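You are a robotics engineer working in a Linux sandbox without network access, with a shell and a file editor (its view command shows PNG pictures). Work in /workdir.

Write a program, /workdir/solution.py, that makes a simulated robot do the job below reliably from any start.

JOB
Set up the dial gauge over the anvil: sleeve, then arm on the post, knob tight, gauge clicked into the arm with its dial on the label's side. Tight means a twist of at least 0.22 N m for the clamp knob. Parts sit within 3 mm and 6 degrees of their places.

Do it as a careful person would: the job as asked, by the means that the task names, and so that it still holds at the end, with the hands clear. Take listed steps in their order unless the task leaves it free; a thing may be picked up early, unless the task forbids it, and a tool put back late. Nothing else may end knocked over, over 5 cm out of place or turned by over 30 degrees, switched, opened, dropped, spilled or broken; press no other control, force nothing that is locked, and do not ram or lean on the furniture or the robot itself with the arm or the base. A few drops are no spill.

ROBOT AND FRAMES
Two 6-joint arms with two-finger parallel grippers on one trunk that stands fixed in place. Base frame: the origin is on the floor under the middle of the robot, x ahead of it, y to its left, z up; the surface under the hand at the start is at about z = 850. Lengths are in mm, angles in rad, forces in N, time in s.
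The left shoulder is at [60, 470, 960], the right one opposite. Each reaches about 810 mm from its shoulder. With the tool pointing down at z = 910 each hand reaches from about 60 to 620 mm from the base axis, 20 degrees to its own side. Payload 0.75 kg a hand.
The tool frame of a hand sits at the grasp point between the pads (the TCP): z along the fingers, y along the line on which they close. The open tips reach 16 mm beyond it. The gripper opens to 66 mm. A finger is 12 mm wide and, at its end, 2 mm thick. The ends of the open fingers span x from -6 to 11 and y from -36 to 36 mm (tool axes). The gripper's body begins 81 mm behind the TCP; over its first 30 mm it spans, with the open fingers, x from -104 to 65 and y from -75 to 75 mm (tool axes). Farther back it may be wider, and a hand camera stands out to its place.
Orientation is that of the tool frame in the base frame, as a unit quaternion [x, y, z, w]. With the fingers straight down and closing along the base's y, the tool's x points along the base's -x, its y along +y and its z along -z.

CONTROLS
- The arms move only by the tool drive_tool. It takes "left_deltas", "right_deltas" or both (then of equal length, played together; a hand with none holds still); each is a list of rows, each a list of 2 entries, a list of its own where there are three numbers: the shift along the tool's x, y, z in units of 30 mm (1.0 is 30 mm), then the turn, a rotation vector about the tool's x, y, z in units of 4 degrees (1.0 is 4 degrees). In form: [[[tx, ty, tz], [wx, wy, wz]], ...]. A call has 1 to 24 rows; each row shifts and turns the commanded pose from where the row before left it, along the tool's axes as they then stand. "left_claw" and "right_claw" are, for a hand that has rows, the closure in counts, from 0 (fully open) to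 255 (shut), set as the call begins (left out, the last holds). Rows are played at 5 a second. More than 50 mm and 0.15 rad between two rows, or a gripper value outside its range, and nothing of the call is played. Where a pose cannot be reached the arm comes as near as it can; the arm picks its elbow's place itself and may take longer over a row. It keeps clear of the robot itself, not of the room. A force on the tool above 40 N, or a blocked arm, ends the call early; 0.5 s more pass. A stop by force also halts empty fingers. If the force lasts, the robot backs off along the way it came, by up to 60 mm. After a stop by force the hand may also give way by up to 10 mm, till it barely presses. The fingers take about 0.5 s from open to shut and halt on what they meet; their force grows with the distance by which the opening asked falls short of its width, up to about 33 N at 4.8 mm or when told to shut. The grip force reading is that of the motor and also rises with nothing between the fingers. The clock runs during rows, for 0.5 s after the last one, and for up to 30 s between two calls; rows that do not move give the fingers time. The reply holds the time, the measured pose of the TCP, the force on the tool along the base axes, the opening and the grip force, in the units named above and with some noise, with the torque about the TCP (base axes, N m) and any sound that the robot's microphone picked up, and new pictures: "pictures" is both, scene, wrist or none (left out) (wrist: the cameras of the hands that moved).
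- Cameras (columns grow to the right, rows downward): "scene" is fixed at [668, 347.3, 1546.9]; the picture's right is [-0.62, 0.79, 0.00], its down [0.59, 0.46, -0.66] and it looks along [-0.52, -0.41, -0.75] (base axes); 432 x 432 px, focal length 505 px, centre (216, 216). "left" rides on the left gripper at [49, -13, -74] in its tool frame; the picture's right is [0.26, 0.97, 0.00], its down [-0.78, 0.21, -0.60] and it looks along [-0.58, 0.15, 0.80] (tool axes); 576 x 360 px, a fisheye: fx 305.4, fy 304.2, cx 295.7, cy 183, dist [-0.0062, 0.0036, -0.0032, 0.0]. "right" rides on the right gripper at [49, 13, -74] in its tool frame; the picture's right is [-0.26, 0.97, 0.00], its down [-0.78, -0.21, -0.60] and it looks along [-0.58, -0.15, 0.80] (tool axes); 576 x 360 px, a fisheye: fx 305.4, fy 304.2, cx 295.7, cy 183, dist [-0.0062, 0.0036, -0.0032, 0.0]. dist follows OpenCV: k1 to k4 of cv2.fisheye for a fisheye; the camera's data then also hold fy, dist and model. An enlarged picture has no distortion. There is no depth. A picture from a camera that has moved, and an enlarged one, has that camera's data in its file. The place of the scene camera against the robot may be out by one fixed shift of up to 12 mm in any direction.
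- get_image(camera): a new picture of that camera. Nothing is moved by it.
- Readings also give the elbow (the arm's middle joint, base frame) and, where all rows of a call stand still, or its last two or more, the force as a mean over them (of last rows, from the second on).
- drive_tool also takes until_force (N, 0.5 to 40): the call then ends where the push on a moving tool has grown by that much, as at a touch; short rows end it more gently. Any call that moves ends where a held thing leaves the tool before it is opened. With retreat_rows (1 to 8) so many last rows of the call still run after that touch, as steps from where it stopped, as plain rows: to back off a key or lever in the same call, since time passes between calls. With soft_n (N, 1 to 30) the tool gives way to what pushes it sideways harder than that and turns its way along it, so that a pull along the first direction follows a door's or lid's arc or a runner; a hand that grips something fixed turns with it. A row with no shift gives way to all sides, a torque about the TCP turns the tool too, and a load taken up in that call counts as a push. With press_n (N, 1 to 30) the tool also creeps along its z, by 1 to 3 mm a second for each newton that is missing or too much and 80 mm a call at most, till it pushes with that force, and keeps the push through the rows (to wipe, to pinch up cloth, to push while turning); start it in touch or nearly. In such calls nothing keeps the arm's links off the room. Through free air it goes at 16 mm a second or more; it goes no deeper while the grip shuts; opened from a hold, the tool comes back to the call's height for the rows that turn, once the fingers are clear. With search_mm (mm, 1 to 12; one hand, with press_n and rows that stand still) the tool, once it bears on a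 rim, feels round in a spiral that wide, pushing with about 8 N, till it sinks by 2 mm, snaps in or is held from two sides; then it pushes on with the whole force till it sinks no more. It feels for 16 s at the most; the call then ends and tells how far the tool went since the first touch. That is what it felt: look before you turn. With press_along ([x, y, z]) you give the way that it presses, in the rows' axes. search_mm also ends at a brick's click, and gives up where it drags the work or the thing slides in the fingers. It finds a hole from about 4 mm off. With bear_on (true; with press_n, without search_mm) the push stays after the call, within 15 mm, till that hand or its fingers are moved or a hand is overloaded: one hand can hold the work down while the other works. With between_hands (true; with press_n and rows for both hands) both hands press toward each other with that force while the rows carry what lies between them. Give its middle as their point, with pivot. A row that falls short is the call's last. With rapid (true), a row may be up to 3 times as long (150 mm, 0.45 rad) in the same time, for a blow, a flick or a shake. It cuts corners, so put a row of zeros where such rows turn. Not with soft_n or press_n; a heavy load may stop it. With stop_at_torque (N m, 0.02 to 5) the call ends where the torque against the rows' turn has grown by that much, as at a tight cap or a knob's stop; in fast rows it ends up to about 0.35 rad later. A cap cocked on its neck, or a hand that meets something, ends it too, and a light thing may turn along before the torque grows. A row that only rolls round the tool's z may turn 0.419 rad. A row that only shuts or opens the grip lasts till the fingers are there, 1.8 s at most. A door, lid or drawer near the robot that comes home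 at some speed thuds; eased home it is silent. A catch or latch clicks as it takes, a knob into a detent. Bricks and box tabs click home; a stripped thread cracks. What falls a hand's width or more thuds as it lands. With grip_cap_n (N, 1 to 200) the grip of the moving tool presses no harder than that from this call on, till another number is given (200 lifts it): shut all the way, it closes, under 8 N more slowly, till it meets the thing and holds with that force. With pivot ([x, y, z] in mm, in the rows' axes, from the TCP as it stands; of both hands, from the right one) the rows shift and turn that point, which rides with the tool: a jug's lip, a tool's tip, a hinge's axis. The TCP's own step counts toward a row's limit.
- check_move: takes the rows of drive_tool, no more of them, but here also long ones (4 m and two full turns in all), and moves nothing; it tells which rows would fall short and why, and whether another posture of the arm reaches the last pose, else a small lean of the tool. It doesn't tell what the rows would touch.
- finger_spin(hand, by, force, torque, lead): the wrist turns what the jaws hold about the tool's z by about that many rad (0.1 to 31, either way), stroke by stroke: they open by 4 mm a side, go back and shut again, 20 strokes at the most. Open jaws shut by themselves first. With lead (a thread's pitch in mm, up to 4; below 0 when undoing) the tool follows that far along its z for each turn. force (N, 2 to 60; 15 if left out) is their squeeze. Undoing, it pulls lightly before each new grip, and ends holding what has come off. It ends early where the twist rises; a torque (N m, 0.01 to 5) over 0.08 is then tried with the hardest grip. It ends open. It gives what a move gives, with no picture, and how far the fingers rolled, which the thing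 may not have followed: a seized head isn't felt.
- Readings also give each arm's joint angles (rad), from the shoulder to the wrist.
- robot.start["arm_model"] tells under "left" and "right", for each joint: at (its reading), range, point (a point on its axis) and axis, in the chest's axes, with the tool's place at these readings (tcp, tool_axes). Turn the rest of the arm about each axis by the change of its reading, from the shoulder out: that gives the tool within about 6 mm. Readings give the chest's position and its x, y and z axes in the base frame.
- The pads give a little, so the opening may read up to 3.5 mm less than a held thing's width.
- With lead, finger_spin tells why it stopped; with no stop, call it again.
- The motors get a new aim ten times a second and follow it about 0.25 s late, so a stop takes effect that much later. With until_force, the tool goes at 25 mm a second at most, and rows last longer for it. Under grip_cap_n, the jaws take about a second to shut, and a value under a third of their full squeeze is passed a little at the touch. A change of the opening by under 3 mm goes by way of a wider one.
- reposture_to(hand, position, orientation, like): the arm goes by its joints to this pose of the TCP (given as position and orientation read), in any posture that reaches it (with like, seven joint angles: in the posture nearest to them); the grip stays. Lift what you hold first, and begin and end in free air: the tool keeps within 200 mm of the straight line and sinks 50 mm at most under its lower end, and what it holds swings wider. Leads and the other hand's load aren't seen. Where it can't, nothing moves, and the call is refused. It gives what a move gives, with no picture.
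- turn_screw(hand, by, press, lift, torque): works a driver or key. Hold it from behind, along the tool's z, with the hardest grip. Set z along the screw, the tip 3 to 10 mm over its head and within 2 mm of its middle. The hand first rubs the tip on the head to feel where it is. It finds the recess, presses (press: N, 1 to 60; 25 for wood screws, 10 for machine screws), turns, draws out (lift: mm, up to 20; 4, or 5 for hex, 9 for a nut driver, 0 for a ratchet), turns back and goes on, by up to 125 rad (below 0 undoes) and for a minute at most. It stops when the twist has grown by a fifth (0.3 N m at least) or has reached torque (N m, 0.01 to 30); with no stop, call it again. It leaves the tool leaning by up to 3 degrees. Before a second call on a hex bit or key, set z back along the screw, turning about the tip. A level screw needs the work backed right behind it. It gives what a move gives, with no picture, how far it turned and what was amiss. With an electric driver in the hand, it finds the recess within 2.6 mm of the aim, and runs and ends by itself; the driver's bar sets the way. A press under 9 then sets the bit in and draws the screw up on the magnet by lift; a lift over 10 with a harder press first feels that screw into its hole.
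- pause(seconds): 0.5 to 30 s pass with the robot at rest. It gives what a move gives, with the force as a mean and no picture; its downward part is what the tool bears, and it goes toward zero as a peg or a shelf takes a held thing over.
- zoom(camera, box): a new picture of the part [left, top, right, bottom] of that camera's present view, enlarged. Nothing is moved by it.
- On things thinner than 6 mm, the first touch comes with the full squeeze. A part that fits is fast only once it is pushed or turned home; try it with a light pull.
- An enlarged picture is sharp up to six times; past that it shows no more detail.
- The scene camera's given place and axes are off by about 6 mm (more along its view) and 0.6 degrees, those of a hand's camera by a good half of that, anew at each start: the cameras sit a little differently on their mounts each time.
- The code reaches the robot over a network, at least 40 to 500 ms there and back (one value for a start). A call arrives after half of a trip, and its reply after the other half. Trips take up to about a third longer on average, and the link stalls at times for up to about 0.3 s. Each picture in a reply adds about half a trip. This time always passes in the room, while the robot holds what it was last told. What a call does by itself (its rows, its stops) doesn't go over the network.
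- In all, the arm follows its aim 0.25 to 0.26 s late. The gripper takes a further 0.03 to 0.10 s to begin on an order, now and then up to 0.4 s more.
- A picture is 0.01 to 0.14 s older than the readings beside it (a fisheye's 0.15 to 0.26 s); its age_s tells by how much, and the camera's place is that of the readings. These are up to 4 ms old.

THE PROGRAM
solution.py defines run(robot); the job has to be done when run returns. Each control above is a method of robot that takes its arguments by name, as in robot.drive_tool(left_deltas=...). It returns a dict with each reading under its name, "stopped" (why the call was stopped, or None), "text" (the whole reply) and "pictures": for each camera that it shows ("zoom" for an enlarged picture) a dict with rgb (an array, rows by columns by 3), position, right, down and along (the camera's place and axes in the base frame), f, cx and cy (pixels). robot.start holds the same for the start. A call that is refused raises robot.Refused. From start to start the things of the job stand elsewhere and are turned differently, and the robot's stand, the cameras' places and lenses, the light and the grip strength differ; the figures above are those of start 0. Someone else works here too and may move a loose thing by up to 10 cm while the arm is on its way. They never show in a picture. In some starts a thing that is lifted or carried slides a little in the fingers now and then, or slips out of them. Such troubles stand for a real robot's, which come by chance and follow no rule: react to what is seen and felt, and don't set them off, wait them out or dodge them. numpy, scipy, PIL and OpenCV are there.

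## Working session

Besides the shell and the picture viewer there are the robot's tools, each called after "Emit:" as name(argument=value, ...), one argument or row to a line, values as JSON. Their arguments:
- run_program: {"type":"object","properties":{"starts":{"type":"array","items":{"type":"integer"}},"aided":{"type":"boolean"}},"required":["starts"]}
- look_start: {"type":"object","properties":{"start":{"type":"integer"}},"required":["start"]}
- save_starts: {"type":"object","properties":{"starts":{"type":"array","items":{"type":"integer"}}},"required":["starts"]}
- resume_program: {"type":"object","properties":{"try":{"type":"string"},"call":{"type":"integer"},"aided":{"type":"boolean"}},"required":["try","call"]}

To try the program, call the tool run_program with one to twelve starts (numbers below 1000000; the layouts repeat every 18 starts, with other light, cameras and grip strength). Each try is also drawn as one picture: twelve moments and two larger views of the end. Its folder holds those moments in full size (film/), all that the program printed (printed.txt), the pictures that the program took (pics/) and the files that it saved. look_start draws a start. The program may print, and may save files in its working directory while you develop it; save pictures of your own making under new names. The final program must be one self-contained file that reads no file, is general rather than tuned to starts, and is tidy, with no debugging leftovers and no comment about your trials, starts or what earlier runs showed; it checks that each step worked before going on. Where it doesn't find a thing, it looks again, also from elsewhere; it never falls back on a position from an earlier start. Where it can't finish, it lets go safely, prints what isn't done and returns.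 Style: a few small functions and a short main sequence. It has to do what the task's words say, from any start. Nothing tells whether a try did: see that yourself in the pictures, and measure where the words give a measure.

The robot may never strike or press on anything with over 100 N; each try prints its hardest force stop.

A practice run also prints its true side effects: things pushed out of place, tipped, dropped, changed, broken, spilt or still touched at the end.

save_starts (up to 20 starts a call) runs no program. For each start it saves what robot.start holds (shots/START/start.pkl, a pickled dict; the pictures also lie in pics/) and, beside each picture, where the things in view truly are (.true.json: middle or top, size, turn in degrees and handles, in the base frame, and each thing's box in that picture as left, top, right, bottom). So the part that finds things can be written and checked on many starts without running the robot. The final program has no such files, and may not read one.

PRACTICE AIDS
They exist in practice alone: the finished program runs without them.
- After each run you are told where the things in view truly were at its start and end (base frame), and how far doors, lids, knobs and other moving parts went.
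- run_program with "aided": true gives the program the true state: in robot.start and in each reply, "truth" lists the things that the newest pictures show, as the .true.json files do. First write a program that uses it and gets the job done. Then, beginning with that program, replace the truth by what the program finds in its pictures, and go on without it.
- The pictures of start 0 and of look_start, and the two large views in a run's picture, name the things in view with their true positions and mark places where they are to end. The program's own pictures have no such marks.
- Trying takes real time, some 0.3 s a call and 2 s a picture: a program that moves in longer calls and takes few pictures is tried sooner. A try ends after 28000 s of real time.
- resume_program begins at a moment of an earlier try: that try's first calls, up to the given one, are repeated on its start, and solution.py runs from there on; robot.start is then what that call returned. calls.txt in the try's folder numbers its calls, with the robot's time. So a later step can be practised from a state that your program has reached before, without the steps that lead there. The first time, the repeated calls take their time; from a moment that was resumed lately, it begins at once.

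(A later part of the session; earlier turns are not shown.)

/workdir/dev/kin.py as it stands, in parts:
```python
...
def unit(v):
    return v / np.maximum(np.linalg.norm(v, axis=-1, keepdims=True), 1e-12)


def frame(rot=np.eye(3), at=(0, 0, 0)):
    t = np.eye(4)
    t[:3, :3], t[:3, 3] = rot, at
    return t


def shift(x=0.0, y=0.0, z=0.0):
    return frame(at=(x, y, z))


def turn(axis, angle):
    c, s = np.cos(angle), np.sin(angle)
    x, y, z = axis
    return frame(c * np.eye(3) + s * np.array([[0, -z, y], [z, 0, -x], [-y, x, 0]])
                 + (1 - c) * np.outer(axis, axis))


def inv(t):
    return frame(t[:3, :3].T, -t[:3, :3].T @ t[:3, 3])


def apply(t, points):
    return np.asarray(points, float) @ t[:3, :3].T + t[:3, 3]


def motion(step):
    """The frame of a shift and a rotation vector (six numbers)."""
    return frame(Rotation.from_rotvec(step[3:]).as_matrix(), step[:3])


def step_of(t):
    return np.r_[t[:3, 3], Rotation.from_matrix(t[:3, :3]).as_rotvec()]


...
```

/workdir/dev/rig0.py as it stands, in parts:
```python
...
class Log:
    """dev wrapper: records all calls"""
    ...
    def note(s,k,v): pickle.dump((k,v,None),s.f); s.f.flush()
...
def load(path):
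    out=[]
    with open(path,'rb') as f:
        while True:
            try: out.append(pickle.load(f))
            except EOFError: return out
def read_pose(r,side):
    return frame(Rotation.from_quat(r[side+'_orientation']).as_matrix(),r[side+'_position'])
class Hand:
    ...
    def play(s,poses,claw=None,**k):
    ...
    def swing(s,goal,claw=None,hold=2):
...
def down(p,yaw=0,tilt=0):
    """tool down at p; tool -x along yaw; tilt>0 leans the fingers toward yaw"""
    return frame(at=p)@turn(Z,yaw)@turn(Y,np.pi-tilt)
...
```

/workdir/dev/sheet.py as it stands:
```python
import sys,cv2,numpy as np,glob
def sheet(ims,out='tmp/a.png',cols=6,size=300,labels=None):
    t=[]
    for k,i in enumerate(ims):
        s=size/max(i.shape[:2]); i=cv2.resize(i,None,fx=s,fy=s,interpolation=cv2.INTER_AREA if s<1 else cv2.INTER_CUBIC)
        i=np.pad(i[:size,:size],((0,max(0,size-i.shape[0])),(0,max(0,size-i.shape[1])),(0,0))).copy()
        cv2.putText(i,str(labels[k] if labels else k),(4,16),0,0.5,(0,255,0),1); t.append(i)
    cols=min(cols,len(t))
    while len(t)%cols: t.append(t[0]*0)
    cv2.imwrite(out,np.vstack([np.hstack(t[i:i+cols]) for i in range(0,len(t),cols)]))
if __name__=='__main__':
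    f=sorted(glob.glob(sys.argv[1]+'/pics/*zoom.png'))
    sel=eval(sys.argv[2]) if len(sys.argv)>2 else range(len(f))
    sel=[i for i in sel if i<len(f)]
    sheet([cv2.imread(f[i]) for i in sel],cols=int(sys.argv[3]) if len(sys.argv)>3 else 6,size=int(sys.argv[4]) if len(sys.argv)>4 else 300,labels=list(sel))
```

View /workdir/tmp/a.png

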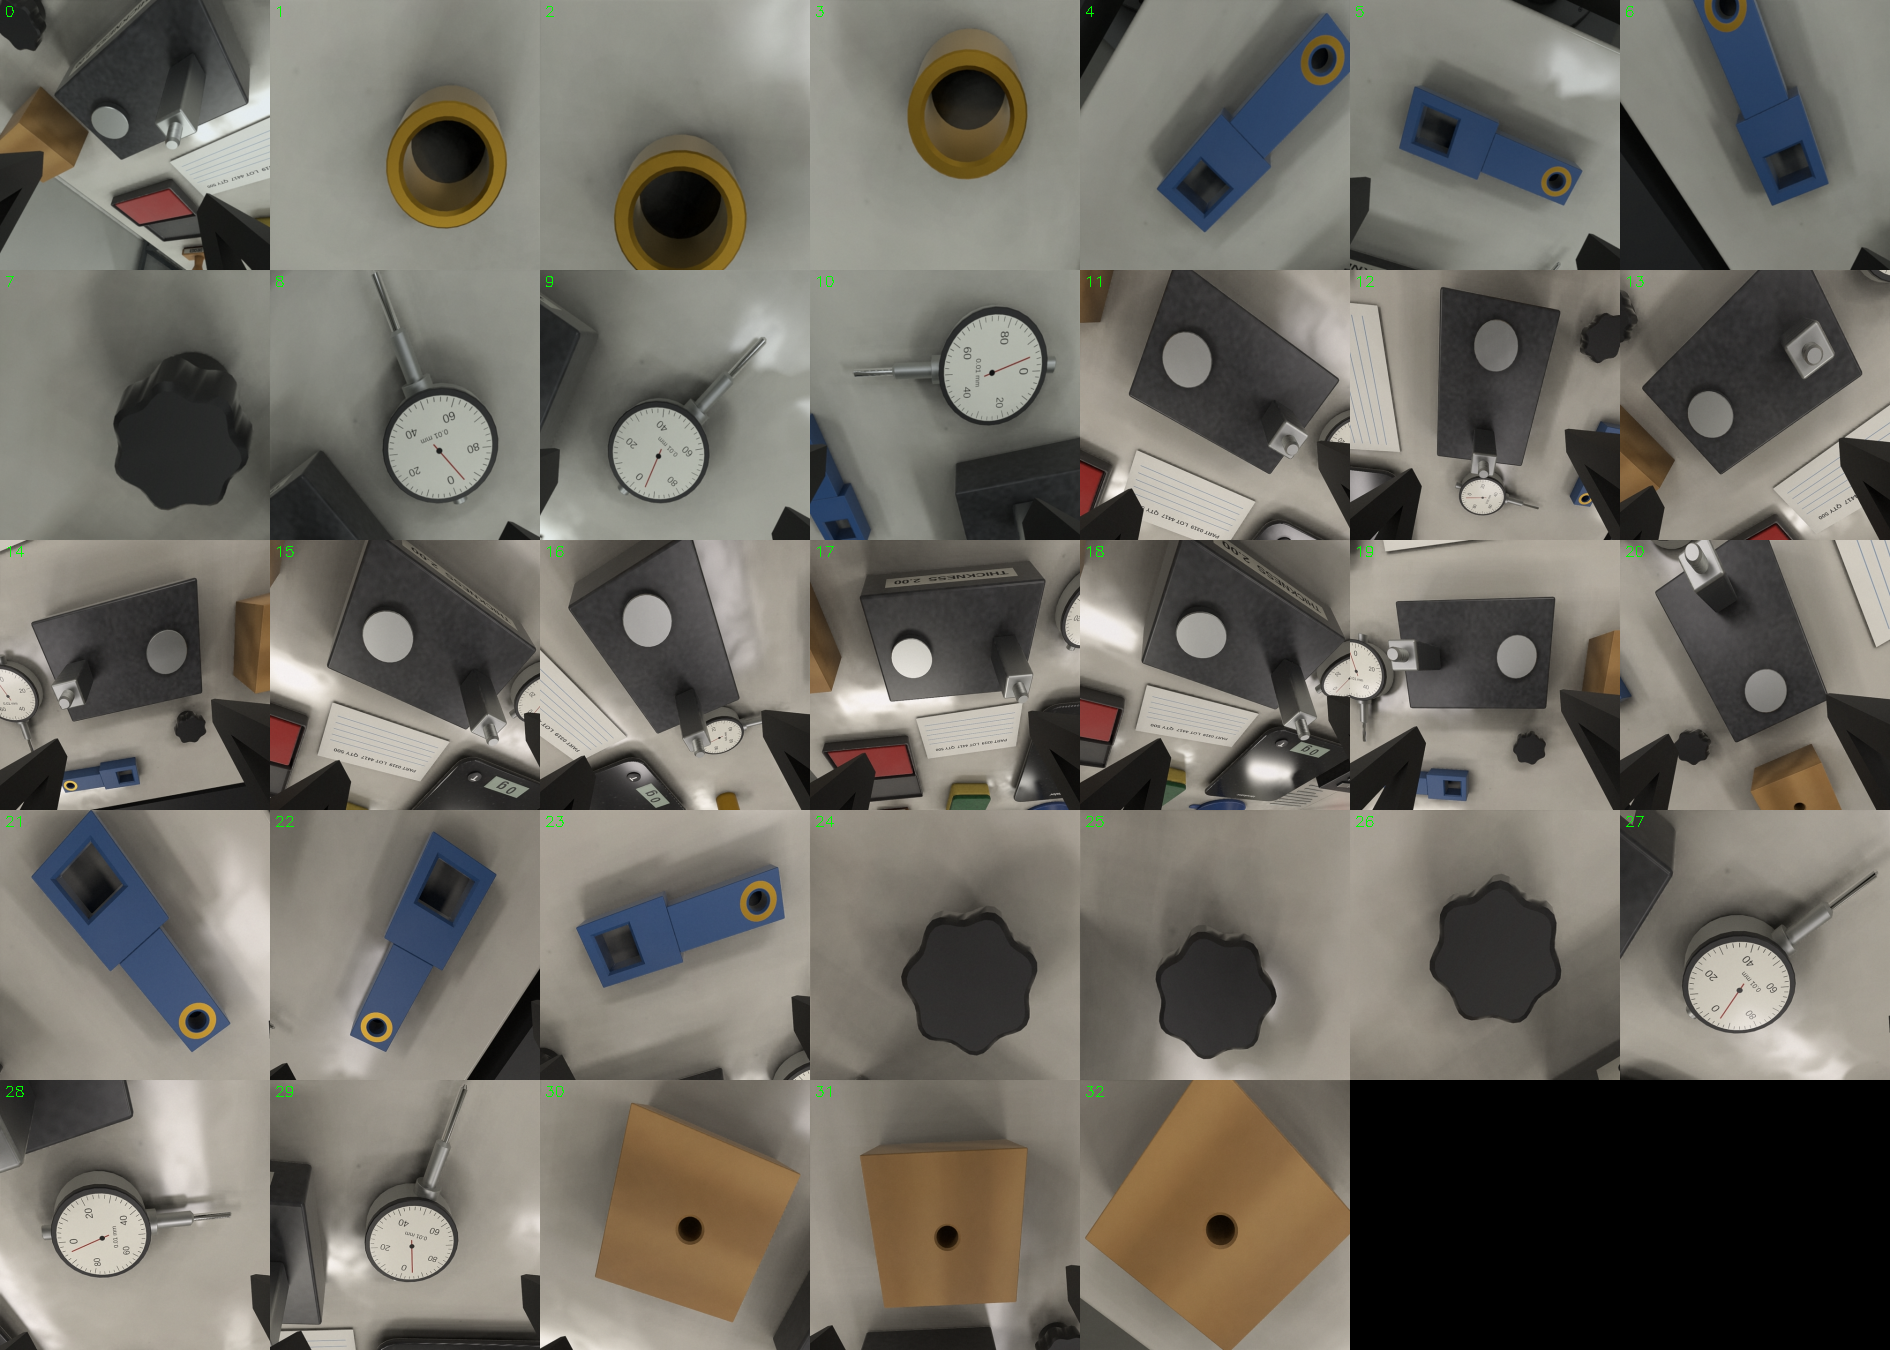

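```bash
cd /workdir; cat > dev/vis.py <<'EOF'
import cv2
from kin import *

# ---------------------------------------------------------------- shapes

# Each finish: brightness and yellowness against the bench top (log ratios), and how far its brightness can be trusted.
FINISH = {"bench": (0.0, 0.0, 0.35), "dark": (-1.3, 0.0, 0.3), "hole": (-1.8, 0.0, 0.5), "steel": (-0.2, 0.0, 0.55),
          "white": (0.1, 0.0, 0.2), "yellow": (-0.6, 1.2, 0.5), "blue": (-0.7, -0.7, 0.4), "wood": (-0.4, 0.6, 0.4)}


class Solid:
    """A prism: its faces, which hide what lies behind them, and points along its edges."""

    def __init__(self, outline, low, high, finish, place=np.eye(4), hull=None):
        outline = np.asarray(outline, float)
        self.finish = FINISH[finish]
        a, b, normals = self.sides(outline)
        points, tangents, faces, smooth = [], [], [], []

        def edge(p, q, f, g, is_smooth):
            n = max(1, int(np.linalg.norm(q - p) / 1.5))
            points.append(p + np.outer((np.arange(n) + 0.5) / n, q - p))
            tangents.append(np.tile(unit(q - p), (n, 1)))
            faces.append(np.tile([f, g], (n, 1, 1)))
            smooth.append(np.full(n, is_smooth))

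        for i, n in enumerate(normals):
            edge(a[i] + high * Z, b[i] + high * Z, n, Z, False)
            if high - low > 1:
                edge(a[i] + low * Z, b[i] + low * Z, n, -Z, False)
                edge(a[i] + low * Z, a[i] + high * Z, n, normals[i - 1], n @ normals[i - 1] > 0.5)
        rot = place[:3, :3]
        self.points, self.tangents = apply(place, np.vstack(points)), np.vstack(tangents) @ rot.T
        self.faces, self.smooth = np.vstack(faces) @ rot.T, np.concatenate(smooth)
        a, _, normals = self.sides(outline if hull is None else hull)
        self.normals = np.vstack([normals, Z, -Z]) @ rot.T
        self.offsets = np.r_[(normals * a).sum(1), high, -low] + self.normals @ place[:3, 3]

    @staticmethod
    def sides(outline):
        a = np.c_[outline, np.zeros(len(outline))]
        b = np.roll(a, -1, 0)
        return a, b, unit(np.cross(b - a, Z))

    def entry(self, eye, rays):
        """Where along each ray it enters the solid (inf for a miss)."""
        rate = rays @ self.normals.T
        rate[rate == 0] = 1e-12
        t = (self.offsets - self.normals @ eye) / rate
        first = np.where(rate < 0, t, -np.inf).max(1)
        return np.where((first < np.where(rate > 0, t, np.inf).min(1)) & (first > 0), first, np.inf)

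    def distance(self, points):
        return (points @ self.normals.T - self.offsets).max(1)


def circle(radius, x=0.0, y=0.0, lobes=0, depth=0.0):
    n = 70 if radius > 10 else 36
    a = np.arange(n) * 2 * np.pi / n
    r = radius - depth * (1 - np.cos(lobes * a)) / 2
    return np.c_[x + r * np.cos(a), y + r * np.sin(a)]


def rectangle(x0, x1, y0, y1):
    return [(x0, y0), (x1, y0), (x1, y1), (x0, y1)]


class Shape:
    def __init__(self, *solids):
        self.solids = solids
        for name in ("points", "tangents", "faces", "smooth"):
            setattr(self, name, np.concatenate([getattr(s, name) for s in solids]))


# ---------------------------------------------------------------- pictures

class View:
    """An enlarged picture with its camera."""

    def __init__(self, picture):
        self.rgb = picture["rgb"]
        axes = np.column_stack([picture["right"], picture["down"], picture["along"]])
        self.pose = frame(Rotation.from_matrix(axes).as_matrix(), picture["position"])
        self.f, self.centre = picture["f"], np.array([picture["cx"], picture["cy"]]) - 0.5
        r, g, b = self.rgb.astype(np.float32).transpose(2, 0, 1) + 12
        self.tone = np.dstack([np.log((r + g + b) / 3), np.log((r + g) / 2 / b)])
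        self.blurred = {}

    def project(self, points):
        return self.centre + self.f * points[..., :2] / np.maximum(points[..., 2:], 1e-3)

    def rays(self, pixels):
        return np.concatenate([(pixels - self.centre) / self.f, np.ones(pixels.shape[:-1] + (1,))], -1)

    def holds(self, pixels, rim=3):
        return ((pixels > rim) & (pixels < np.array(self.rgb.shape[1::-1]) - 1 - rim)).all(-1)

    def sample(self, pixels, blur):
        if blur not in self.blurred:
            self.blurred[blur] = cv2.GaussianBlur(self.tone, (0, 0), blur)
        p = pixels.astype(np.float32)
        return cv2.remap(self.blurred[blur], p[..., 0], p[..., 1], cv2.INTER_LINEAR, borderMode=cv2.BORDER_REPLICATE)


def first_hits(things, rays):
    """For rays from the camera: the depth, the finish and the number of the first of the things that each meets."""
    depth, finish = np.full(len(rays), np.inf), np.tile(FINISH["bench"], (len(rays), 1))
    which = np.full(len(rays), -1)
    for k, (shape, pose) in enumerate(things):
        eye, turned = inv(pose)[:3, 3], rays @ pose[:3, :3]
        for solid in shape.solids:
            t = solid.entry(eye, turned)
            nearer = t < depth
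            depth[nearer], finish[nearer], which[nearer] = t[nearer], solid.finish, k
    return depth, finish, which


class Edges:
    """The edge points of a shape that a view shows, and the step in tone to be expected at each."""

    def __init__(self, view, shape, pose, others=(), most=500):
        facing = np.einsum("nij,nj->ni", shape.faces, unit(inv(pose)[:3, 3] - shape.points)) > 0
        points = apply(pose, shape.points)
        keep = np.flatnonzero(np.where(shape.smooth, facing[:, 0] != facing[:, 1], facing.any(1))
                              & (points[:, 2] > 15) & view.holds(view.project(points)))
        keep = keep[np.linspace(0, len(keep) - 1, min(most, len(keep))).astype(int)]
        self.view, self.points, self.tangents = view, shape.points[keep], shape.tangents[keep]
        points, pixels, normals = self.placed(pose)
        rays = view.rays(np.vstack([pixels + 1.5 * normals, pixels - 1.5 * normals]))
        depth, finish, _ = (v.reshape(2, len(keep), *v.shape[1:]) for v in first_hits([(shape, pose), *others], rays))
        seen = depth.min(0) > points[:, 2] - 1.0 - 12 * points[:, 2] / view.f
        if others:
            rays = view.rays(np.vstack([pixels + k * normals for k in (-8, 8)]))
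            seen &= first_hits(others, rays)[0].reshape(2, -1).min(0) > points[:, 2]
        step = finish[0, :, :2] - finish[1, :, :2]
        step[np.abs(step[:, 0]) < finish[:, :, 2].sum(0), 0] = 0
        step[:, 0] *= np.where(step[:, 1] == 0, 1, 0.3)
        self.points, self.tangents, self.step = self.points[seen], self.tangents[seen], unit(step[seen])
        self.signed = self.step.any(1)

    def placed(self, pose):
        points = apply(pose, self.points)
        pixels = self.view.project(points)
        along = unit(self.view.project(points + 0.1 * self.tangents @ pose[:3, :3].T) - pixels)
        return points, pixels, np.c_[along[:, 1], -along[:, 0]]

    def strength(self, pixels, normals, reach):
        """How well the picture shows each expected step, at places up to reach pixels to either side."""
        stride = max(0.5, reach / 10)
        offsets = np.arange(-round(reach / stride) - 2, round(reach / stride) + 3) * stride
        tone = self.view.sample(pixels[:, None] + offsets[:, None] * normals[:, None], max(0.9, 0.8 * stride))
        slope = (tone[:, 2:] - tone[:, :-2]) * max(1.0, 0.9 / stride)
        signed = np.maximum((slope * self.step[:, None]).sum(2), 0)
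        return offsets[1:-1], np.where(self.signed[:, None], signed, np.abs(slope[..., 0]))

    def match(self, pose, reach):
        """For each point: how far off the picture's edge lies, its weight, and how a change of pose moves the point."""
        points, pixels, normals = self.placed(pose)
        offsets, strength = self.strength(pixels, normals, reach)
        before, peak, after = strength[:, :-2], strength[:, 1:-1], strength[:, 2:]
        merit = np.where((peak >= before) & (peak > after), np.sqrt(peak), 0) * np.exp(-0.7 * (offsets[1:-1] / reach) ** 2)
        at = np.arange(len(points)), merit.argmax(1)
        bend = np.minimum(before[at] - 2 * peak[at] + after[at], -1e-9)
        off = offsets[1:-1][at[1]] + np.clip((before[at] - after[at]) / bend / 2, -0.5, 0.5) * (offsets[1] - offsets[0])
        weight = np.clip(peak[at] / 0.12 - 0.15, 0, 1) * (merit[at] > 0) * np.where(self.signed, 1, 0.5)
        pull = np.c_[normals, -(normals * points[:, :2]).sum(1) / points[:, 2]] * self.view.f / points[:, 2:]
        pull = pull @ pose[:3, :3]
        return off, weight, np.c_[pull, np.cross(self.points, pull)]


def fit(view, shape, guess, spread, others=(), reaches=(12, 8, 5, 3, 2), start=None):
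    """The pose of a shape in the camera's frame, drawn to the picture's edges, and the share of them that fits."""
    pose, prior = guess if start is None else start, np.diag(1 / np.asarray(spread, float) ** 2)
    for reach in reaches:
        edges = Edges(view, shape, pose, others)
        if len(edges.points) < 15:
            return pose, 0.0
        for _ in range(3):
            off, weight, jacobian = edges.match(pose, reach)
            change, away = np.zeros(6), step_of(inv(guess) @ pose)
            for width in (1.0, 0.5, 0.3):
                w = weight / (1 + ((off - jacobian @ change) / (width * reach)) ** 2) ** 2 / (1 + reach ** 2 / 4)
                change = np.linalg.solve(jacobian.T @ (w[:, None] * jacobian) + prior, jacobian.T @ (w * off) - prior @ away)
            pose = pose @ motion(change)
    off, weight, _ = edges.match(pose, 3)
    return pose, (weight * np.exp(-(off / 1.5) ** 2)).sum() / np.where(edges.signed, 1, 0.5).sum()
EOF
cat > dev/draw.py <<'EOF'
from vis import *
from sheet import sheet
def overlay(view,things,others=(),scale=2):
    im=cv2.resize(view.rgb[...,::-1],None,fx=scale,fy=scale,interpolation=cv2.INTER_CUBIC).copy()
    for k,(s,p) in enumerate(things):
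        e=Edges(view,s,p,[t for j,t in enumerate(things) if j!=k]+list(others),most=3000)
        if not len(e.points): continue
        _,u,_=e.placed(p)
        for q,sg in zip(u,e.signed): cv2.circle(im,tuple((((q+0.5)*scale-0.5)*16).astype(int)),int(16*scale*0.6),(0,255,0) if sg else (255,0,255),-1,cv2.LINE_AA,4)
    return im
EOF
cat > dev/meas0.py <<'EOF'
import sys,pickle; sys.path.insert(0,'/workdir/dev')
from draw import *
Zs=pickle.load(open('runs/004_start1/zooms.pkl','rb'))
def hit(v,u,z,T=None):
    r=v.pose[:3,:3]@v.rays(np.array(u,float)*432/560); c=v.pose[:3,3]
    return (c+r*(z-c[2])/r[2]).round(1)
v=View(Zs['gauge stand'])
print('bottom',hit(v,(17,525),850),hit(v,(522,530),850))
for z in (880,882,885): print(z,[hit(v,u,z) for u in [(0,433),(513,441),(544,160),(62,153)]],'post foot',hit(v,(394,318),z),hit(v,(465,320),z))
for z in (886,890): print(z,'anvil',hit(v,(134,274),z),hit(v,(67,280),z),hit(v,(201,268),z))
for z in (935,940,943): print(z,'post',[hit(v,u,z) for u in [(373,185),(447,186),(456,129),(383,128)]])
print('stud',hit(v,(408,122),955))
v=View(Zs['gauge arm'])
print([hit(v,(a-1120,b),868) for a,b in [(1242,59),(1129,157),(1317,264),(1424,161),(1411,181),(1338,246),(1560,374),(1632,305),(1547,313),(1500,313),(1516,313),(1243,84),(1165,151),(1251,200),(1328,133)]])
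v=View(Zs['dial gauge'])
print([hit(v,(a-560,b-560),871) for a,b in [(791,876),(650,880),(932,880),(635,880),(948,880)]])
print([hit(v,(a-560,b-560),860) for a,b in [(899,580),(890,578),(908,582),(868,672),(850,668),(888,678),(848,748),(740,1073),(717,1070),(763,1076)]])
EOF
python3 dev/meas0.py; python3 dev/sheet.py runs/005_start11 '[17,22,7,28,8,2]' 3 600
```

```text
bottom [ 489.  -201.2  850. ] [488.6 -78.3 850. ]
880 [array([ 482.9, -201.2,  880. ]), array([483.3, -78.9, 880. ]), array([399.3, -78.4, 880. ]), array([ 398.9, -203.9,  880. ])] post foot [ 448.9 -111.4  880. ] [449.2 -93.8 880. ]
882 [array([ 484.2, -200.5,  882. ]), array([484.6, -78.7, 882. ]), array([400.9, -78.1, 882. ]), array([ 400.5, -203.3,  882. ])] post foot [ 450.3 -111.   882. ] [450.6 -93.5 882. ]
885 [array([ 486.2, -199.5,  885. ]), array([486.6, -78.3, 885. ]), array([403.3, -77.7, 885. ]), array([ 402.9, -202.2,  885. ])] post foot [ 452.4 -110.5  885. ] [452.8 -93.1 885. ]
886 anvil [ 441.1 -176.2  886. ] [ 443.1 -192.4  886. ] [ 439.  -159.9  886. ]
890 anvil [ 444. -175.  890.] [ 446.  -191.1  890. ] [ 442.  -158.9  890. ]
935 post [array([ 451. , -110.9,  935. ]), array([451. , -93.6, 935. ]), array([434.1, -93.3, 935. ]), array([ 434.1, -110.6,  935. ])]
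940 post [array([ 454.9, -109.9,  940. ]), array([454.9, -92.8, 940. ]), array([438.2, -92.5, 940. ]), array([ 438.1, -109.7,  940. ])]
943 post [array([ 457.2, -109.3,  943. ]), array([457.3, -92.3, 943. ]), array([440.6, -92. , 943. ]), array([ 440.6, -109.1,  943. ])]
stud [ 448.5 -101.2  955. ]
[array([ 277.2, -122.3,  868. ]), array([ 303.4, -140.7,  868. ]), array([ 329.8, -102.7,  868. ]), array([303.6, -85. , 868. ]), array([308.8, -87.1, 868. ]), array([325.3, -99.2, 868. ]), array([355.4, -56.5, 868. ]), array([338.9, -44.3, 868. ]), array([341.1, -59.7, 868. ]), array([341.2, -68.2, 868. ]), array([341.1, -65.3, 868. ]), array([ 284. , -121.3,  868. ]), array([ 301.8, -134.1,  868. ]), array([ 314. , -116.5,  868. ]), array([ 296.6, -103.8,  868. ])]
[array([463.1, -31.2, 871. ]), array([464.3, -56.2, 871. ]), array([463.6,  -6.1, 871. ]), array([464.4, -58.9, 871. ]), array([463.5,  -3.3, 871. ])]
[array([388.3, -13. , 860. ]), array([387.8, -14.8, 860. ]), array([388.7, -11.3, 860. ]), array([410.2, -18.6, 860. ]), array([409.4, -22. , 860. ]), array([411.6, -14.8, 860. ]), array([427.6, -22. , 860. ]), array([495.7, -39.1, 860. ]), array([495.2, -43.1, 860. ]), array([496.3, -35.1, 860. ])]
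```

View /workdir/tmp/a.png

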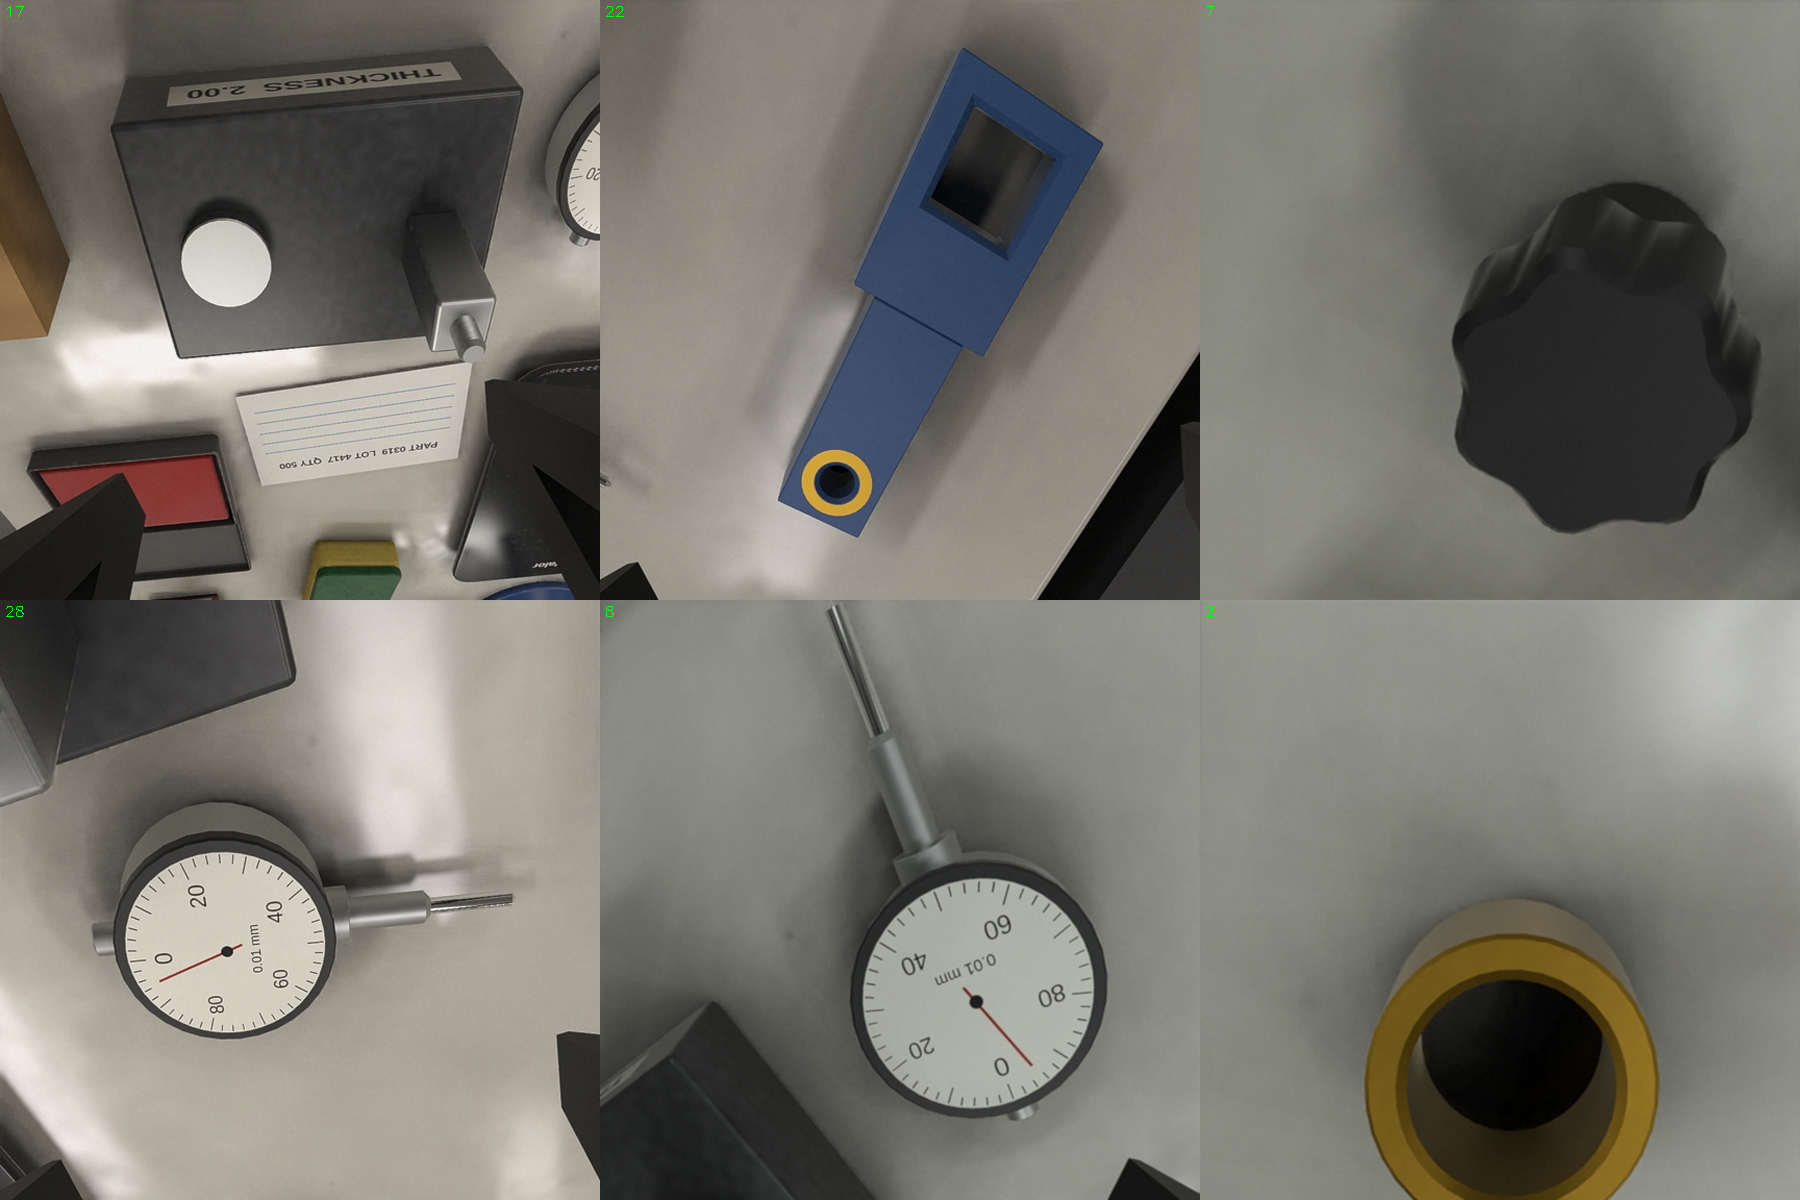

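```bash
cd /workdir; cat >> dev/vis.py <<'EOF'


def vote(tone, pixels, normals, step, span):
    """The mean response of a set of edge points at every shift of up to span pixels."""
    pad = span + int(np.abs(pixels - np.clip(pixels, 0, np.array(tone.shape[1::-1]) - 1)).max()) + 2
    dy, dx = (np.pad(np.nan_to_num(g), ((pad, pad), (pad, pad), (0, 0))).transpose(2, 0, 1).copy()
              for g in np.gradient(cv2.GaussianBlur(tone, (0, 0), 1.0), axis=(0, 1)))
    scale = 1 / (np.sqrt((dx ** 2 + dy ** 2).sum(0)) + 0.04)
    slopes = np.concatenate([dx, dy]) * scale
    total = 0
    for (u, v), n, s in zip(np.rint(pixels).astype(int) + pad - span, normals, step):
        window = slopes[:, v:v + 2 * span + 1, u:u + 2 * span + 1]
        response = np.tensordot(np.outer(n, s if s.any() else (1, 0)).ravel().astype(np.float32), window, 1)
        total = total + (np.maximum(response, 0) ** 2 if s.any() else 0.5 * response ** 2)
    return total / np.where(step.any(1), 1, 0.5).sum()


def locate(view, shape, guess, spread, others=(), angle=0.12, twists=(0,)):
    """As fit, for a guess that may be off by the given angle as the camera sees it."""
    size = np.ptp(view.project(apply(guess, shape.points)), axis=0).max()
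    shrink = float(np.clip(size / 70, 2, 6))
    tone = cv2.resize(view.tone, None, fx=1 / shrink, fy=1 / shrink, interpolation=cv2.INTER_AREA)
    span, starts = int(min(angle * view.f, 300) / shrink) + 1, []
    for twist in twists:
        pose = guess @ turn(Z, twist)
        edges = Edges(view, shape, pose, others, most=160)
        if len(edges.points) < 15:
            continue
        points, pixels, normals = edges.placed(pose)
        votes = vote(tone, (pixels + 0.5) / shrink - 0.5, normals, edges.step, span)
        for _ in range(2):
            v, u = np.unravel_index(votes.argmax(), votes.shape)
            middle = points.mean(0)
            moved = view.rays(view.project(middle) + (np.array([u, v]) - span) * shrink) * middle[2]
            starts.append((votes[v, u], shift(*(moved - middle)) @ pose))
            votes[max(v - 3, 0):v + 4, max(u - 3, 0):u + 4] = 0
    starts.sort(key=lambda s: -s[0])
    fits = [fit(view, shape, pose, spread, others, (18, 12, 8, 5, 3, 2)) for _, pose in starts[:3]]
    return max(fits, key=lambda f: f[1], default=(guess, 0.0))
EOF
cat > dev/models0.py <<'EOF'
from vis import *
ACROSS=turn(Y,-np.pi/2)  # prism axis z -> -x
def stand(p):
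    return Shape(Solid(rectangle(-42,42,-62,62),0,p['h'],'dark'),
      Solid(rectangle(-p['pw'],p['pw'],p['py']-p['pw'],p['py']+p['pw']),p['h'],p['pt'],'steel'),
      Solid(circle(p['sr'],0,p['py']),p['pt'],p['st'],'steel'),
      Solid(circle(p['ar'],0,p['ay']),p['at']-0.9,p['at'],'steel'),
      Solid(rectangle(p['l0'],p['l1'],-p['lw'],p['lw']),42,42.2,'white',ACROSS))
def arm(p):
    return Shape(Solid(rectangle(-p['b0'],p['b1'],-16,16),0,18,'blue'),Solid(rectangle(p['b1'],99-p['b0'],-p['w'],p['w']),0,p['h'],'blue'),
      Solid(rectangle(-p['q'],p['q'],-p['q'],p['q']),18,18.05,'blue'),
      Solid(circle(p['r1'],p['d']),p['h'],p['h']+.1,'yellow'),Solid(circle(p['r0'],p['d']),p['h'],p['h']+.2,'blue'))
def sleeve(p):
    return Shape(Solid(circle(17),0,p['h'],'yellow'),Solid(circle(p['r']),35,35.05,'yellow'))
def knob(p):
    return Shape(Solid(circle(17,lobes=7,depth=p['d']),p['h0'],p['h1'],'dark',hull=circle(15.5)),Solid(circle(p['r']),0,p['h0'],'dark'))
def gauge(p):
    # origin dial centre on the stem axis, z up (stem down), dial toward -x
    return Shape(Solid(circle(p['rb']),-p['back'],p['bz'],'steel',ACROSS),Solid(circle(28),p['bz'],p['f'],'dark',ACROSS),Solid(circle(p['rd']),p['f'],p['f']+.2,'white',ACROSS),
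      Solid(circle(p['rc']),-p['c'],-26,'steel'),Solid(circle(4),-p['s'],-p['c'],'steel'),Solid(circle(p['rp']),-p['t'],-p['s'],'steel'),Solid(circle(p['rt']),26,p['top'],'steel'))
def rest(p):
    return Shape(Solid(rectangle(-32,32,-32,32),0,52,'wood'),Solid(circle(p['r']),52,52.1,'hole'))
M={'gauge stand':(stand,dict(h=36.1,pw=8.6,py=37,pt=91,sr=4,st=104.1,ar=16,ay=-33,at=42,l0=8,l1=26,lw=46.1)),
 'gauge arm':(arm,dict(b0=16,b1=30,w=10.7,h=17.6,q=10.7,r1=8.5,r0=5.6,d=70)),
 'height sleeve':(sleeve,dict(h=34.7,r=14)),
 'clamp knob':(knob,dict(d=2.5,h0=13,h1=26,r=11)),
 'dial gauge':(gauge,dict(rb=27,back=10,bz=7,f=11,rd=25,rc=7,c=32,s=54.2,rp=2,t=77,rt=4,top=34)),
 'gauge rest':(rest,dict(r=4.5))}
def true_pose(t):
    n=t['name']; c=np.array(t['centre']); y=np.radians(t['yaw'])
    if n=='gauge stand': return frame(at=c-[0,0,52])@turn(Z,y+np.pi/2)
    if n=='gauge arm': return frame(at=c-[0,0,9])@turn(Z,y)@shift(-33.5)
    if n=='dial gauge':
        if t['tilt']<30: return frame(at=c)@turn(Z,y+np.pi/2)@shift(z=21.5)
        return frame(at=c)@turn(Z,y+np.pi/2)@turn(Y,np.pi/2)@shift(z=21.5)
    return frame(at=[c[0],c[1],850])@turn(Z,y)
EOF
cat > dev/meas1.py <<'EOF'
import sys,time; sys.path.insert(0,'/workdir/dev')
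from draw import *
from rig0 import load,read_pose
from models0 import *
L=load('runs/005_start11/log.pkl'); T={t['name']:t for t in L[0][2]['truth']}
ims=[];lab=[];out=[]
for i,(n,k,r) in enumerate(L):
    if n=='view':
        s,name=k; r=L[i+1][2]; v=View(r['pictures']['zoom']); sh=M[name][0](M[name][1]); g=inv(v.pose)@true_pose(T[name])
        t=time.time()
        tw=np.arange(-3,4)*0.13 if name=='clamp knob' else (0,)
        p,sc=locate(v,sh,g,[20,20,20,.1,.1,.1],angle=0.2,twists=tw)
        print(len(ims),s,name,round(sc,2),round(time.time()-t,2))
        ims.append(overlay(v,[(sh,p)],scale=1)); lab.append(f'{len(ims)-1} {sc:.2f}'); out.append((s,name,r,p))
sheet(ims,cols=7,size=270,labels=lab)
import pickle; pickle.dump(out,open('tmp/fits0.pkl','wb'))
EOF
python3 dev/meas1.py | paste - - -
```

```text
0 left gauge stand 0.53 0.06	1 left height sleeve 0.58 0.03	2 left height sleeve 0.19 0.03
3 left height sleeve 0.61 0.03	4 left gauge arm 0.5 0.04	5 left gauge arm 0.51 0.04
6 left gauge arm 0.51 0.04	7 left clamp knob 0.54 0.06	8 left dial gauge 0.6 0.06
9 left dial gauge 0.63 0.06	10 left dial gauge 0.59 0.06	11 right gauge stand 0.63 0.05
12 right gauge stand 0.68 0.05	13 right gauge stand 0.72 0.05	14 right gauge stand 0.62 0.05
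15 right gauge stand 0.59 0.05	16 right gauge stand 0.65 0.05	17 right gauge stand 0.55 0.05
18 right gauge stand 0.49 0.05	19 right gauge stand 0.67 0.05	20 right gauge stand 0.64 0.05
21 right gauge arm 0.63 0.04	22 right gauge arm 0.68 0.04	23 right gauge arm 0.51 0.05
24 right clamp knob 0.63 0.06	25 right clamp knob 0.68 0.06	26 right clamp knob 0.61 0.06
27 right dial gauge 0.58 0.06	28 right dial gauge 0.65 0.06	29 right dial gauge 0.61 0.06
30 right gauge rest 0.89 0.03	31 right gauge rest 0.78 0.03	32 right gauge rest 0.87 0.03
```

View /workdir/tmp/a.png

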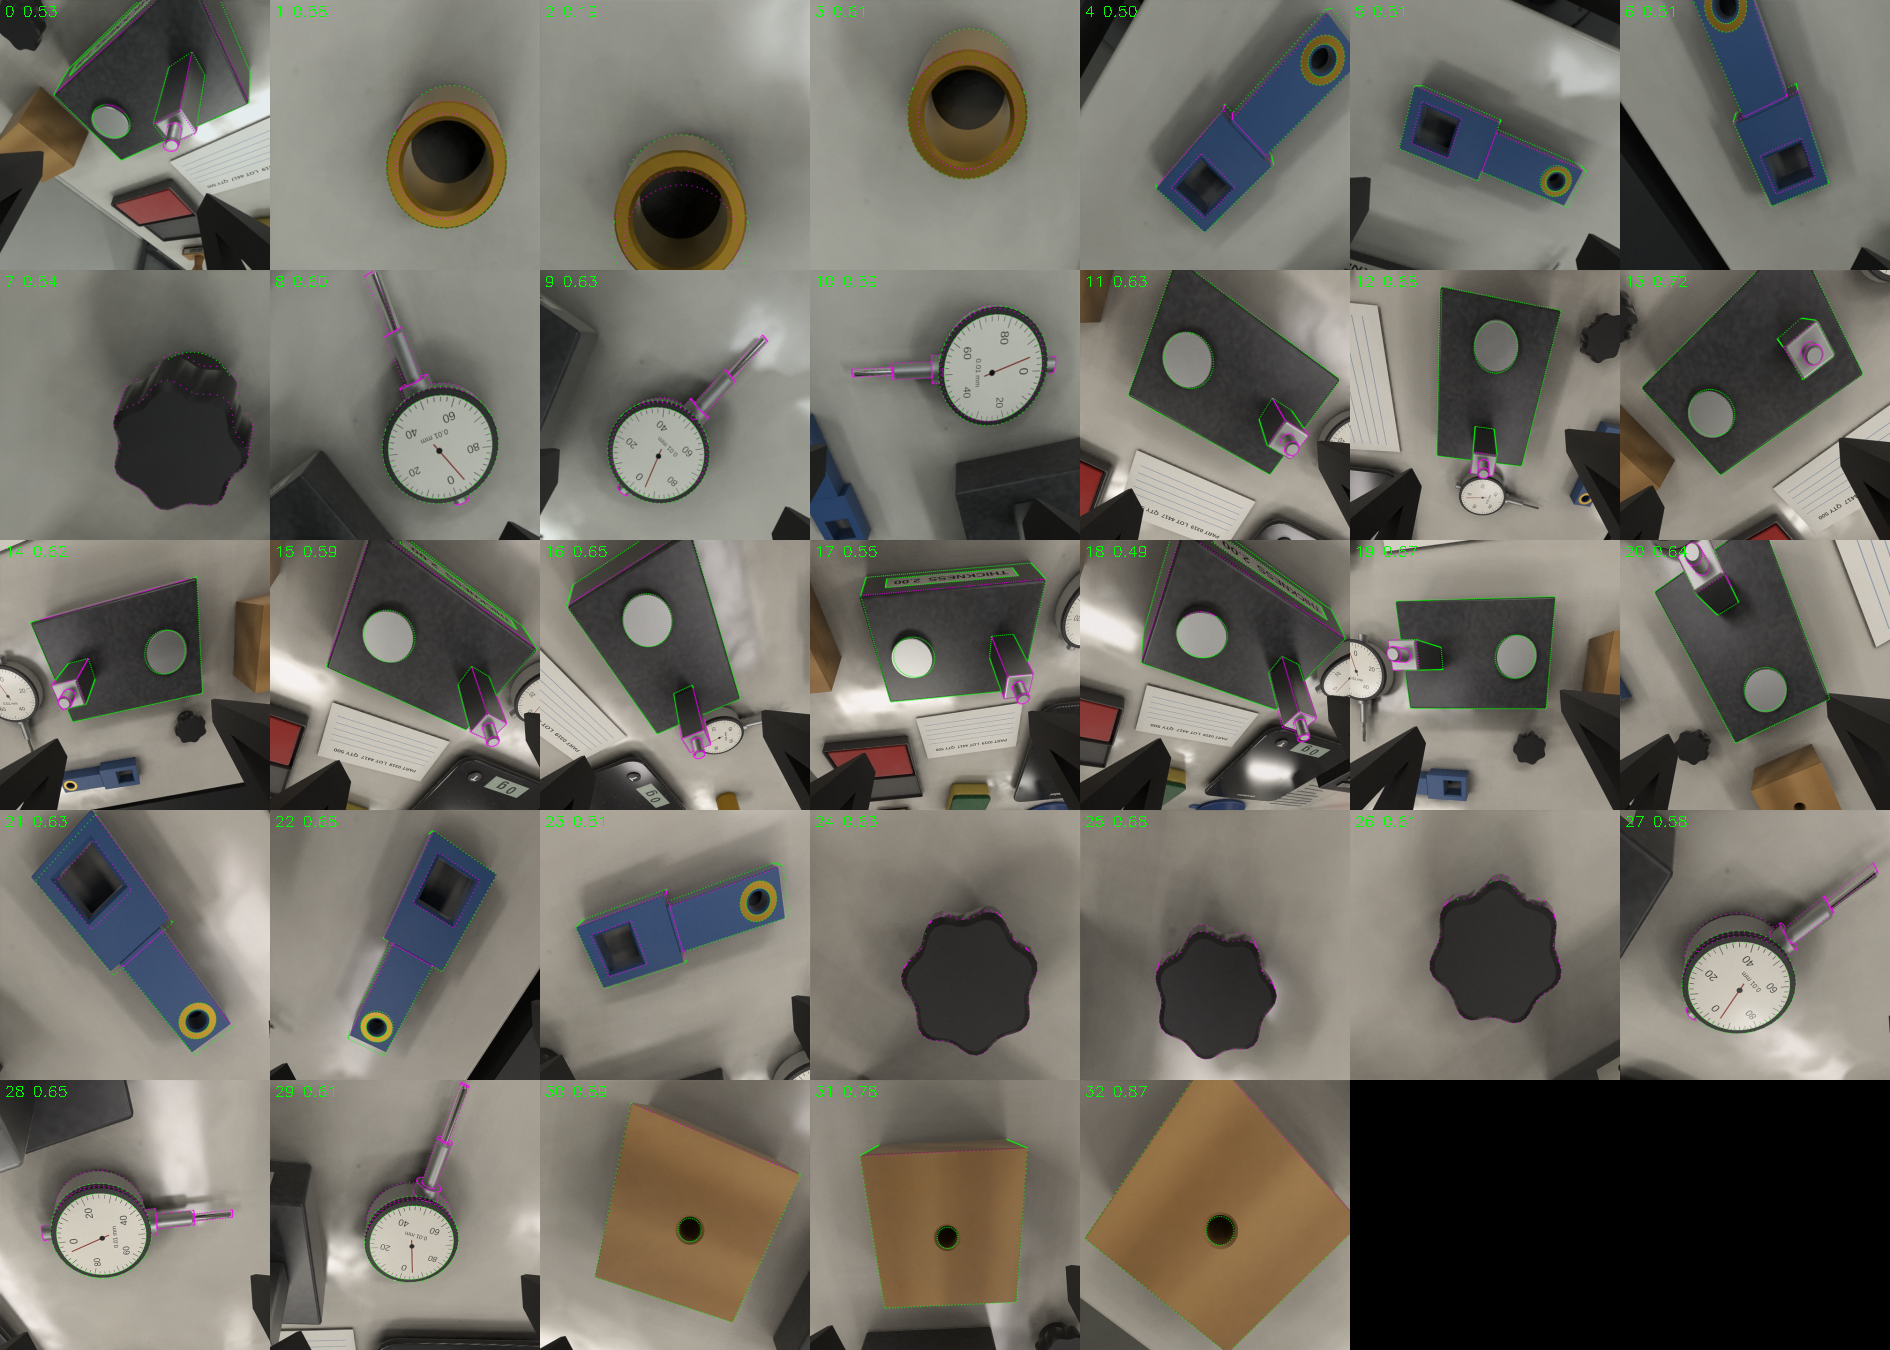

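```bash
cd /workdir; python3 - <<'EOF'
s=open('dev/vis.py').read()
a=s.index('class Solid:'); b=s.index('def circle(')
s=s[:a]+'''class Solid:
    """A prism along the z of its place, perhaps with a chamfered hole: points on its edges, and what it hides."""

    def __init__(self, outline, low, high, finish, place=np.eye(4), hole=None, chamfer=0.0):
        self.low, self.high, self.finish, self.local = low, high, FINISH[finish], inv(place)
        loops = [np.asarray(outline, float)] + ([] if hole is None else [np.asarray(hole, float)[::-1]])
        self.corners = np.vstack(loops)
        self.sides = np.vstack([np.roll(loop, -1, 0) - loop for loop in loops])
        edges = []
        for loop, sunk in zip(loops, (0, chamfer)):
            a = np.c_[loop, np.zeros(len(loop))]
            b = np.roll(a, -1, 0)
            normals = unit(np.cross(b - a, Z))
            mouth = a.mean(0) + (a - a.mean(0)) * (1 + sunk / abs((a[0] - a.mean(0)) @ normals[0])) + high * Z
            for i, n in enumerate(normals):
                edges.append((a[i] + (high - sunk) * Z, b[i] + (high - sunk) * Z, n, Z, False))
                if sunk:
                    edges.append((mouth[i - 1], mouth[i], Z, Z, False))
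                if high - low > 1:
                    edges.append((a[i] + low * Z, b[i] + low * Z, n, -Z, False))
                    edges.append((a[i] + low * Z, a[i] + (high - sunk) * Z, n, normals[i - 1], n @ normals[i - 1] > 0.5))
        p, q, f, g, smooth = (np.array(v) for v in zip(*edges))
        counts = np.maximum(1, (np.linalg.norm(q - p, axis=1) / 1.5 + 0.37).astype(int))
        k = np.repeat(np.arange(len(p)), counts)
        share = np.concatenate([(np.arange(n) + 0.5) / n for n in counts])
        self.points = apply(place, p[k] + share[:, None] * (q - p)[k])
        self.tangents, self.faces = unit(q - p)[k] @ place[:3, :3].T, np.stack([f, g], 1)[k] @ place[:3, :3].T
        self.smooth = smooth[k]

    def entry(self, eye, rays):
        """Where along each ray it enters the solid (inf for a miss)."""
        eye, rays = apply(self.local, eye), rays @ self.local[:3, :3].T + 1e-9
        to, across = self.corners - eye[:2], self.sides[:, ::-1] * (1, -1)
        rate = rays[:, :2] @ across.T
        wall = (to * across).sum(1) / rate
        share = (np.outer(rays[:, 1], to[:, 0]) - np.outer(rays[:, 0], to[:, 1])) / rate
        crossed, height = (share >= 0) & (share < 1), eye[2] + wall * rays[:, 2:]
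        cap = (np.where(rays[:, 2] < 0, self.high, self.low) - eye[2]) / rays[:, 2]
        on_cap = ((crossed & (wall > cap[:, None])).sum(1) % 2 == 1) & (cap > 0)
        on_wall = crossed & (wall > 0) & (height > self.low) & (height < self.high)
        return np.minimum(np.where(on_cap, cap, np.inf), np.where(on_wall, wall, np.inf).min(1))


'''+s[b:]
open('dev/vis.py','w').write(s)
s=open('dev/models0.py').read()
a=s.index('def arm(p)'); b=s.index('def gauge(p)')
s=s[:a]+'''def arm(p):
    return Shape(Solid(rectangle(-p['b0'],p['b1'],-16,16),0,p['H'],'blue',hole=rectangle(-p['q'],p['q'],-p['q'],p['q']),chamfer=p['c']),Solid(rectangle(p['b1'],99-p['b0'],-p['w'],p['w']),p['h0'],p['h'],'blue',hole=circle(p['rh'],p['d'])),
      Solid(circle(p['r1'],p['d']),p['h'],p['h']+.1,'yellow',hole=circle(p['r0'],p['d'])))
def sleeve(p):
    return Shape(Solid(circle(17),0,p['h'],'yellow',hole=circle(p['r']),chamfer=p['c']))
def knob(p):
    return Shape(Solid(circle(17,lobes=7,depth=p['d']),p['h0'],p['h1'],'dark'),Solid(circle(p['r']),0,p['h0'],'dark'))
'''+s[b:]
s=s.replace("dict(b0=16,b1=30,w=10.7,h=17.6,q=10.7,r1=8.5,r0=5.6,d=70)","dict(b0=16,b1=30,w=10.7,h=17,h0=0,H=18,q=9,c=1.6,rh=4.2,r1=8.5,r0=5.6,d=70)").replace("dict(h=34.7,r=14)","dict(h=34.7,r=12.5,c=1.5)")
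open('dev/models0.py','w').write(s)
EOF
cat > solution.py <<'EOF'
import sys; sys.path.insert(0,'/workdir/dev')
from rig0 import *
def proj(c,p):
    d=np.array(p)-c['position']
    return np.array([c['cx']+c['f']*d@c['right']/(d@c['along']), c['cy']+c['f']*d@c['down']/(d@c['along'])])
def run(robot):
    robot=Log(robot)
    T={t['name']:t for t in robot.start['truth']}
    H={s:Hand(robot,s) for s in ('left','right')}
    c=robot.start['pictures']['scene']
    # finger pictures at several openings, over the bare bench
    for s in H:
        h=H[s]; sg=1 if s=='left' else -1
        h.swing(down([330,330 if sg>0 else -200,1040],-sg*0.3,-0.3))
        for claw in (0,130,255):
            h.play([h.cmd]*4,claw=claw); robot.note('fingers',s); robot.zoom(camera=s,box=[120,60,470,300])
        h.swing(down([250,330*sg,1080],-sg*.6),claw=0)
    for n,h in [('gauge stand',95),('height sleeve',35),('gauge arm',65),('clamp knob',35),('dial gauge',65)]:
        u=proj(c,T[n]['centre']); k=h*c['f']/np.linalg.norm(np.array(T[n]['centre'])-c['position'])
        robot.note('view',('scene',n))
        robot.zoom(camera='scene',box=np.clip([u[0]-k,u[1]-k,u[0]+k,u[1]+k],0,432).astype(int).tolist())
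EOF
```

```text
(no output)
```

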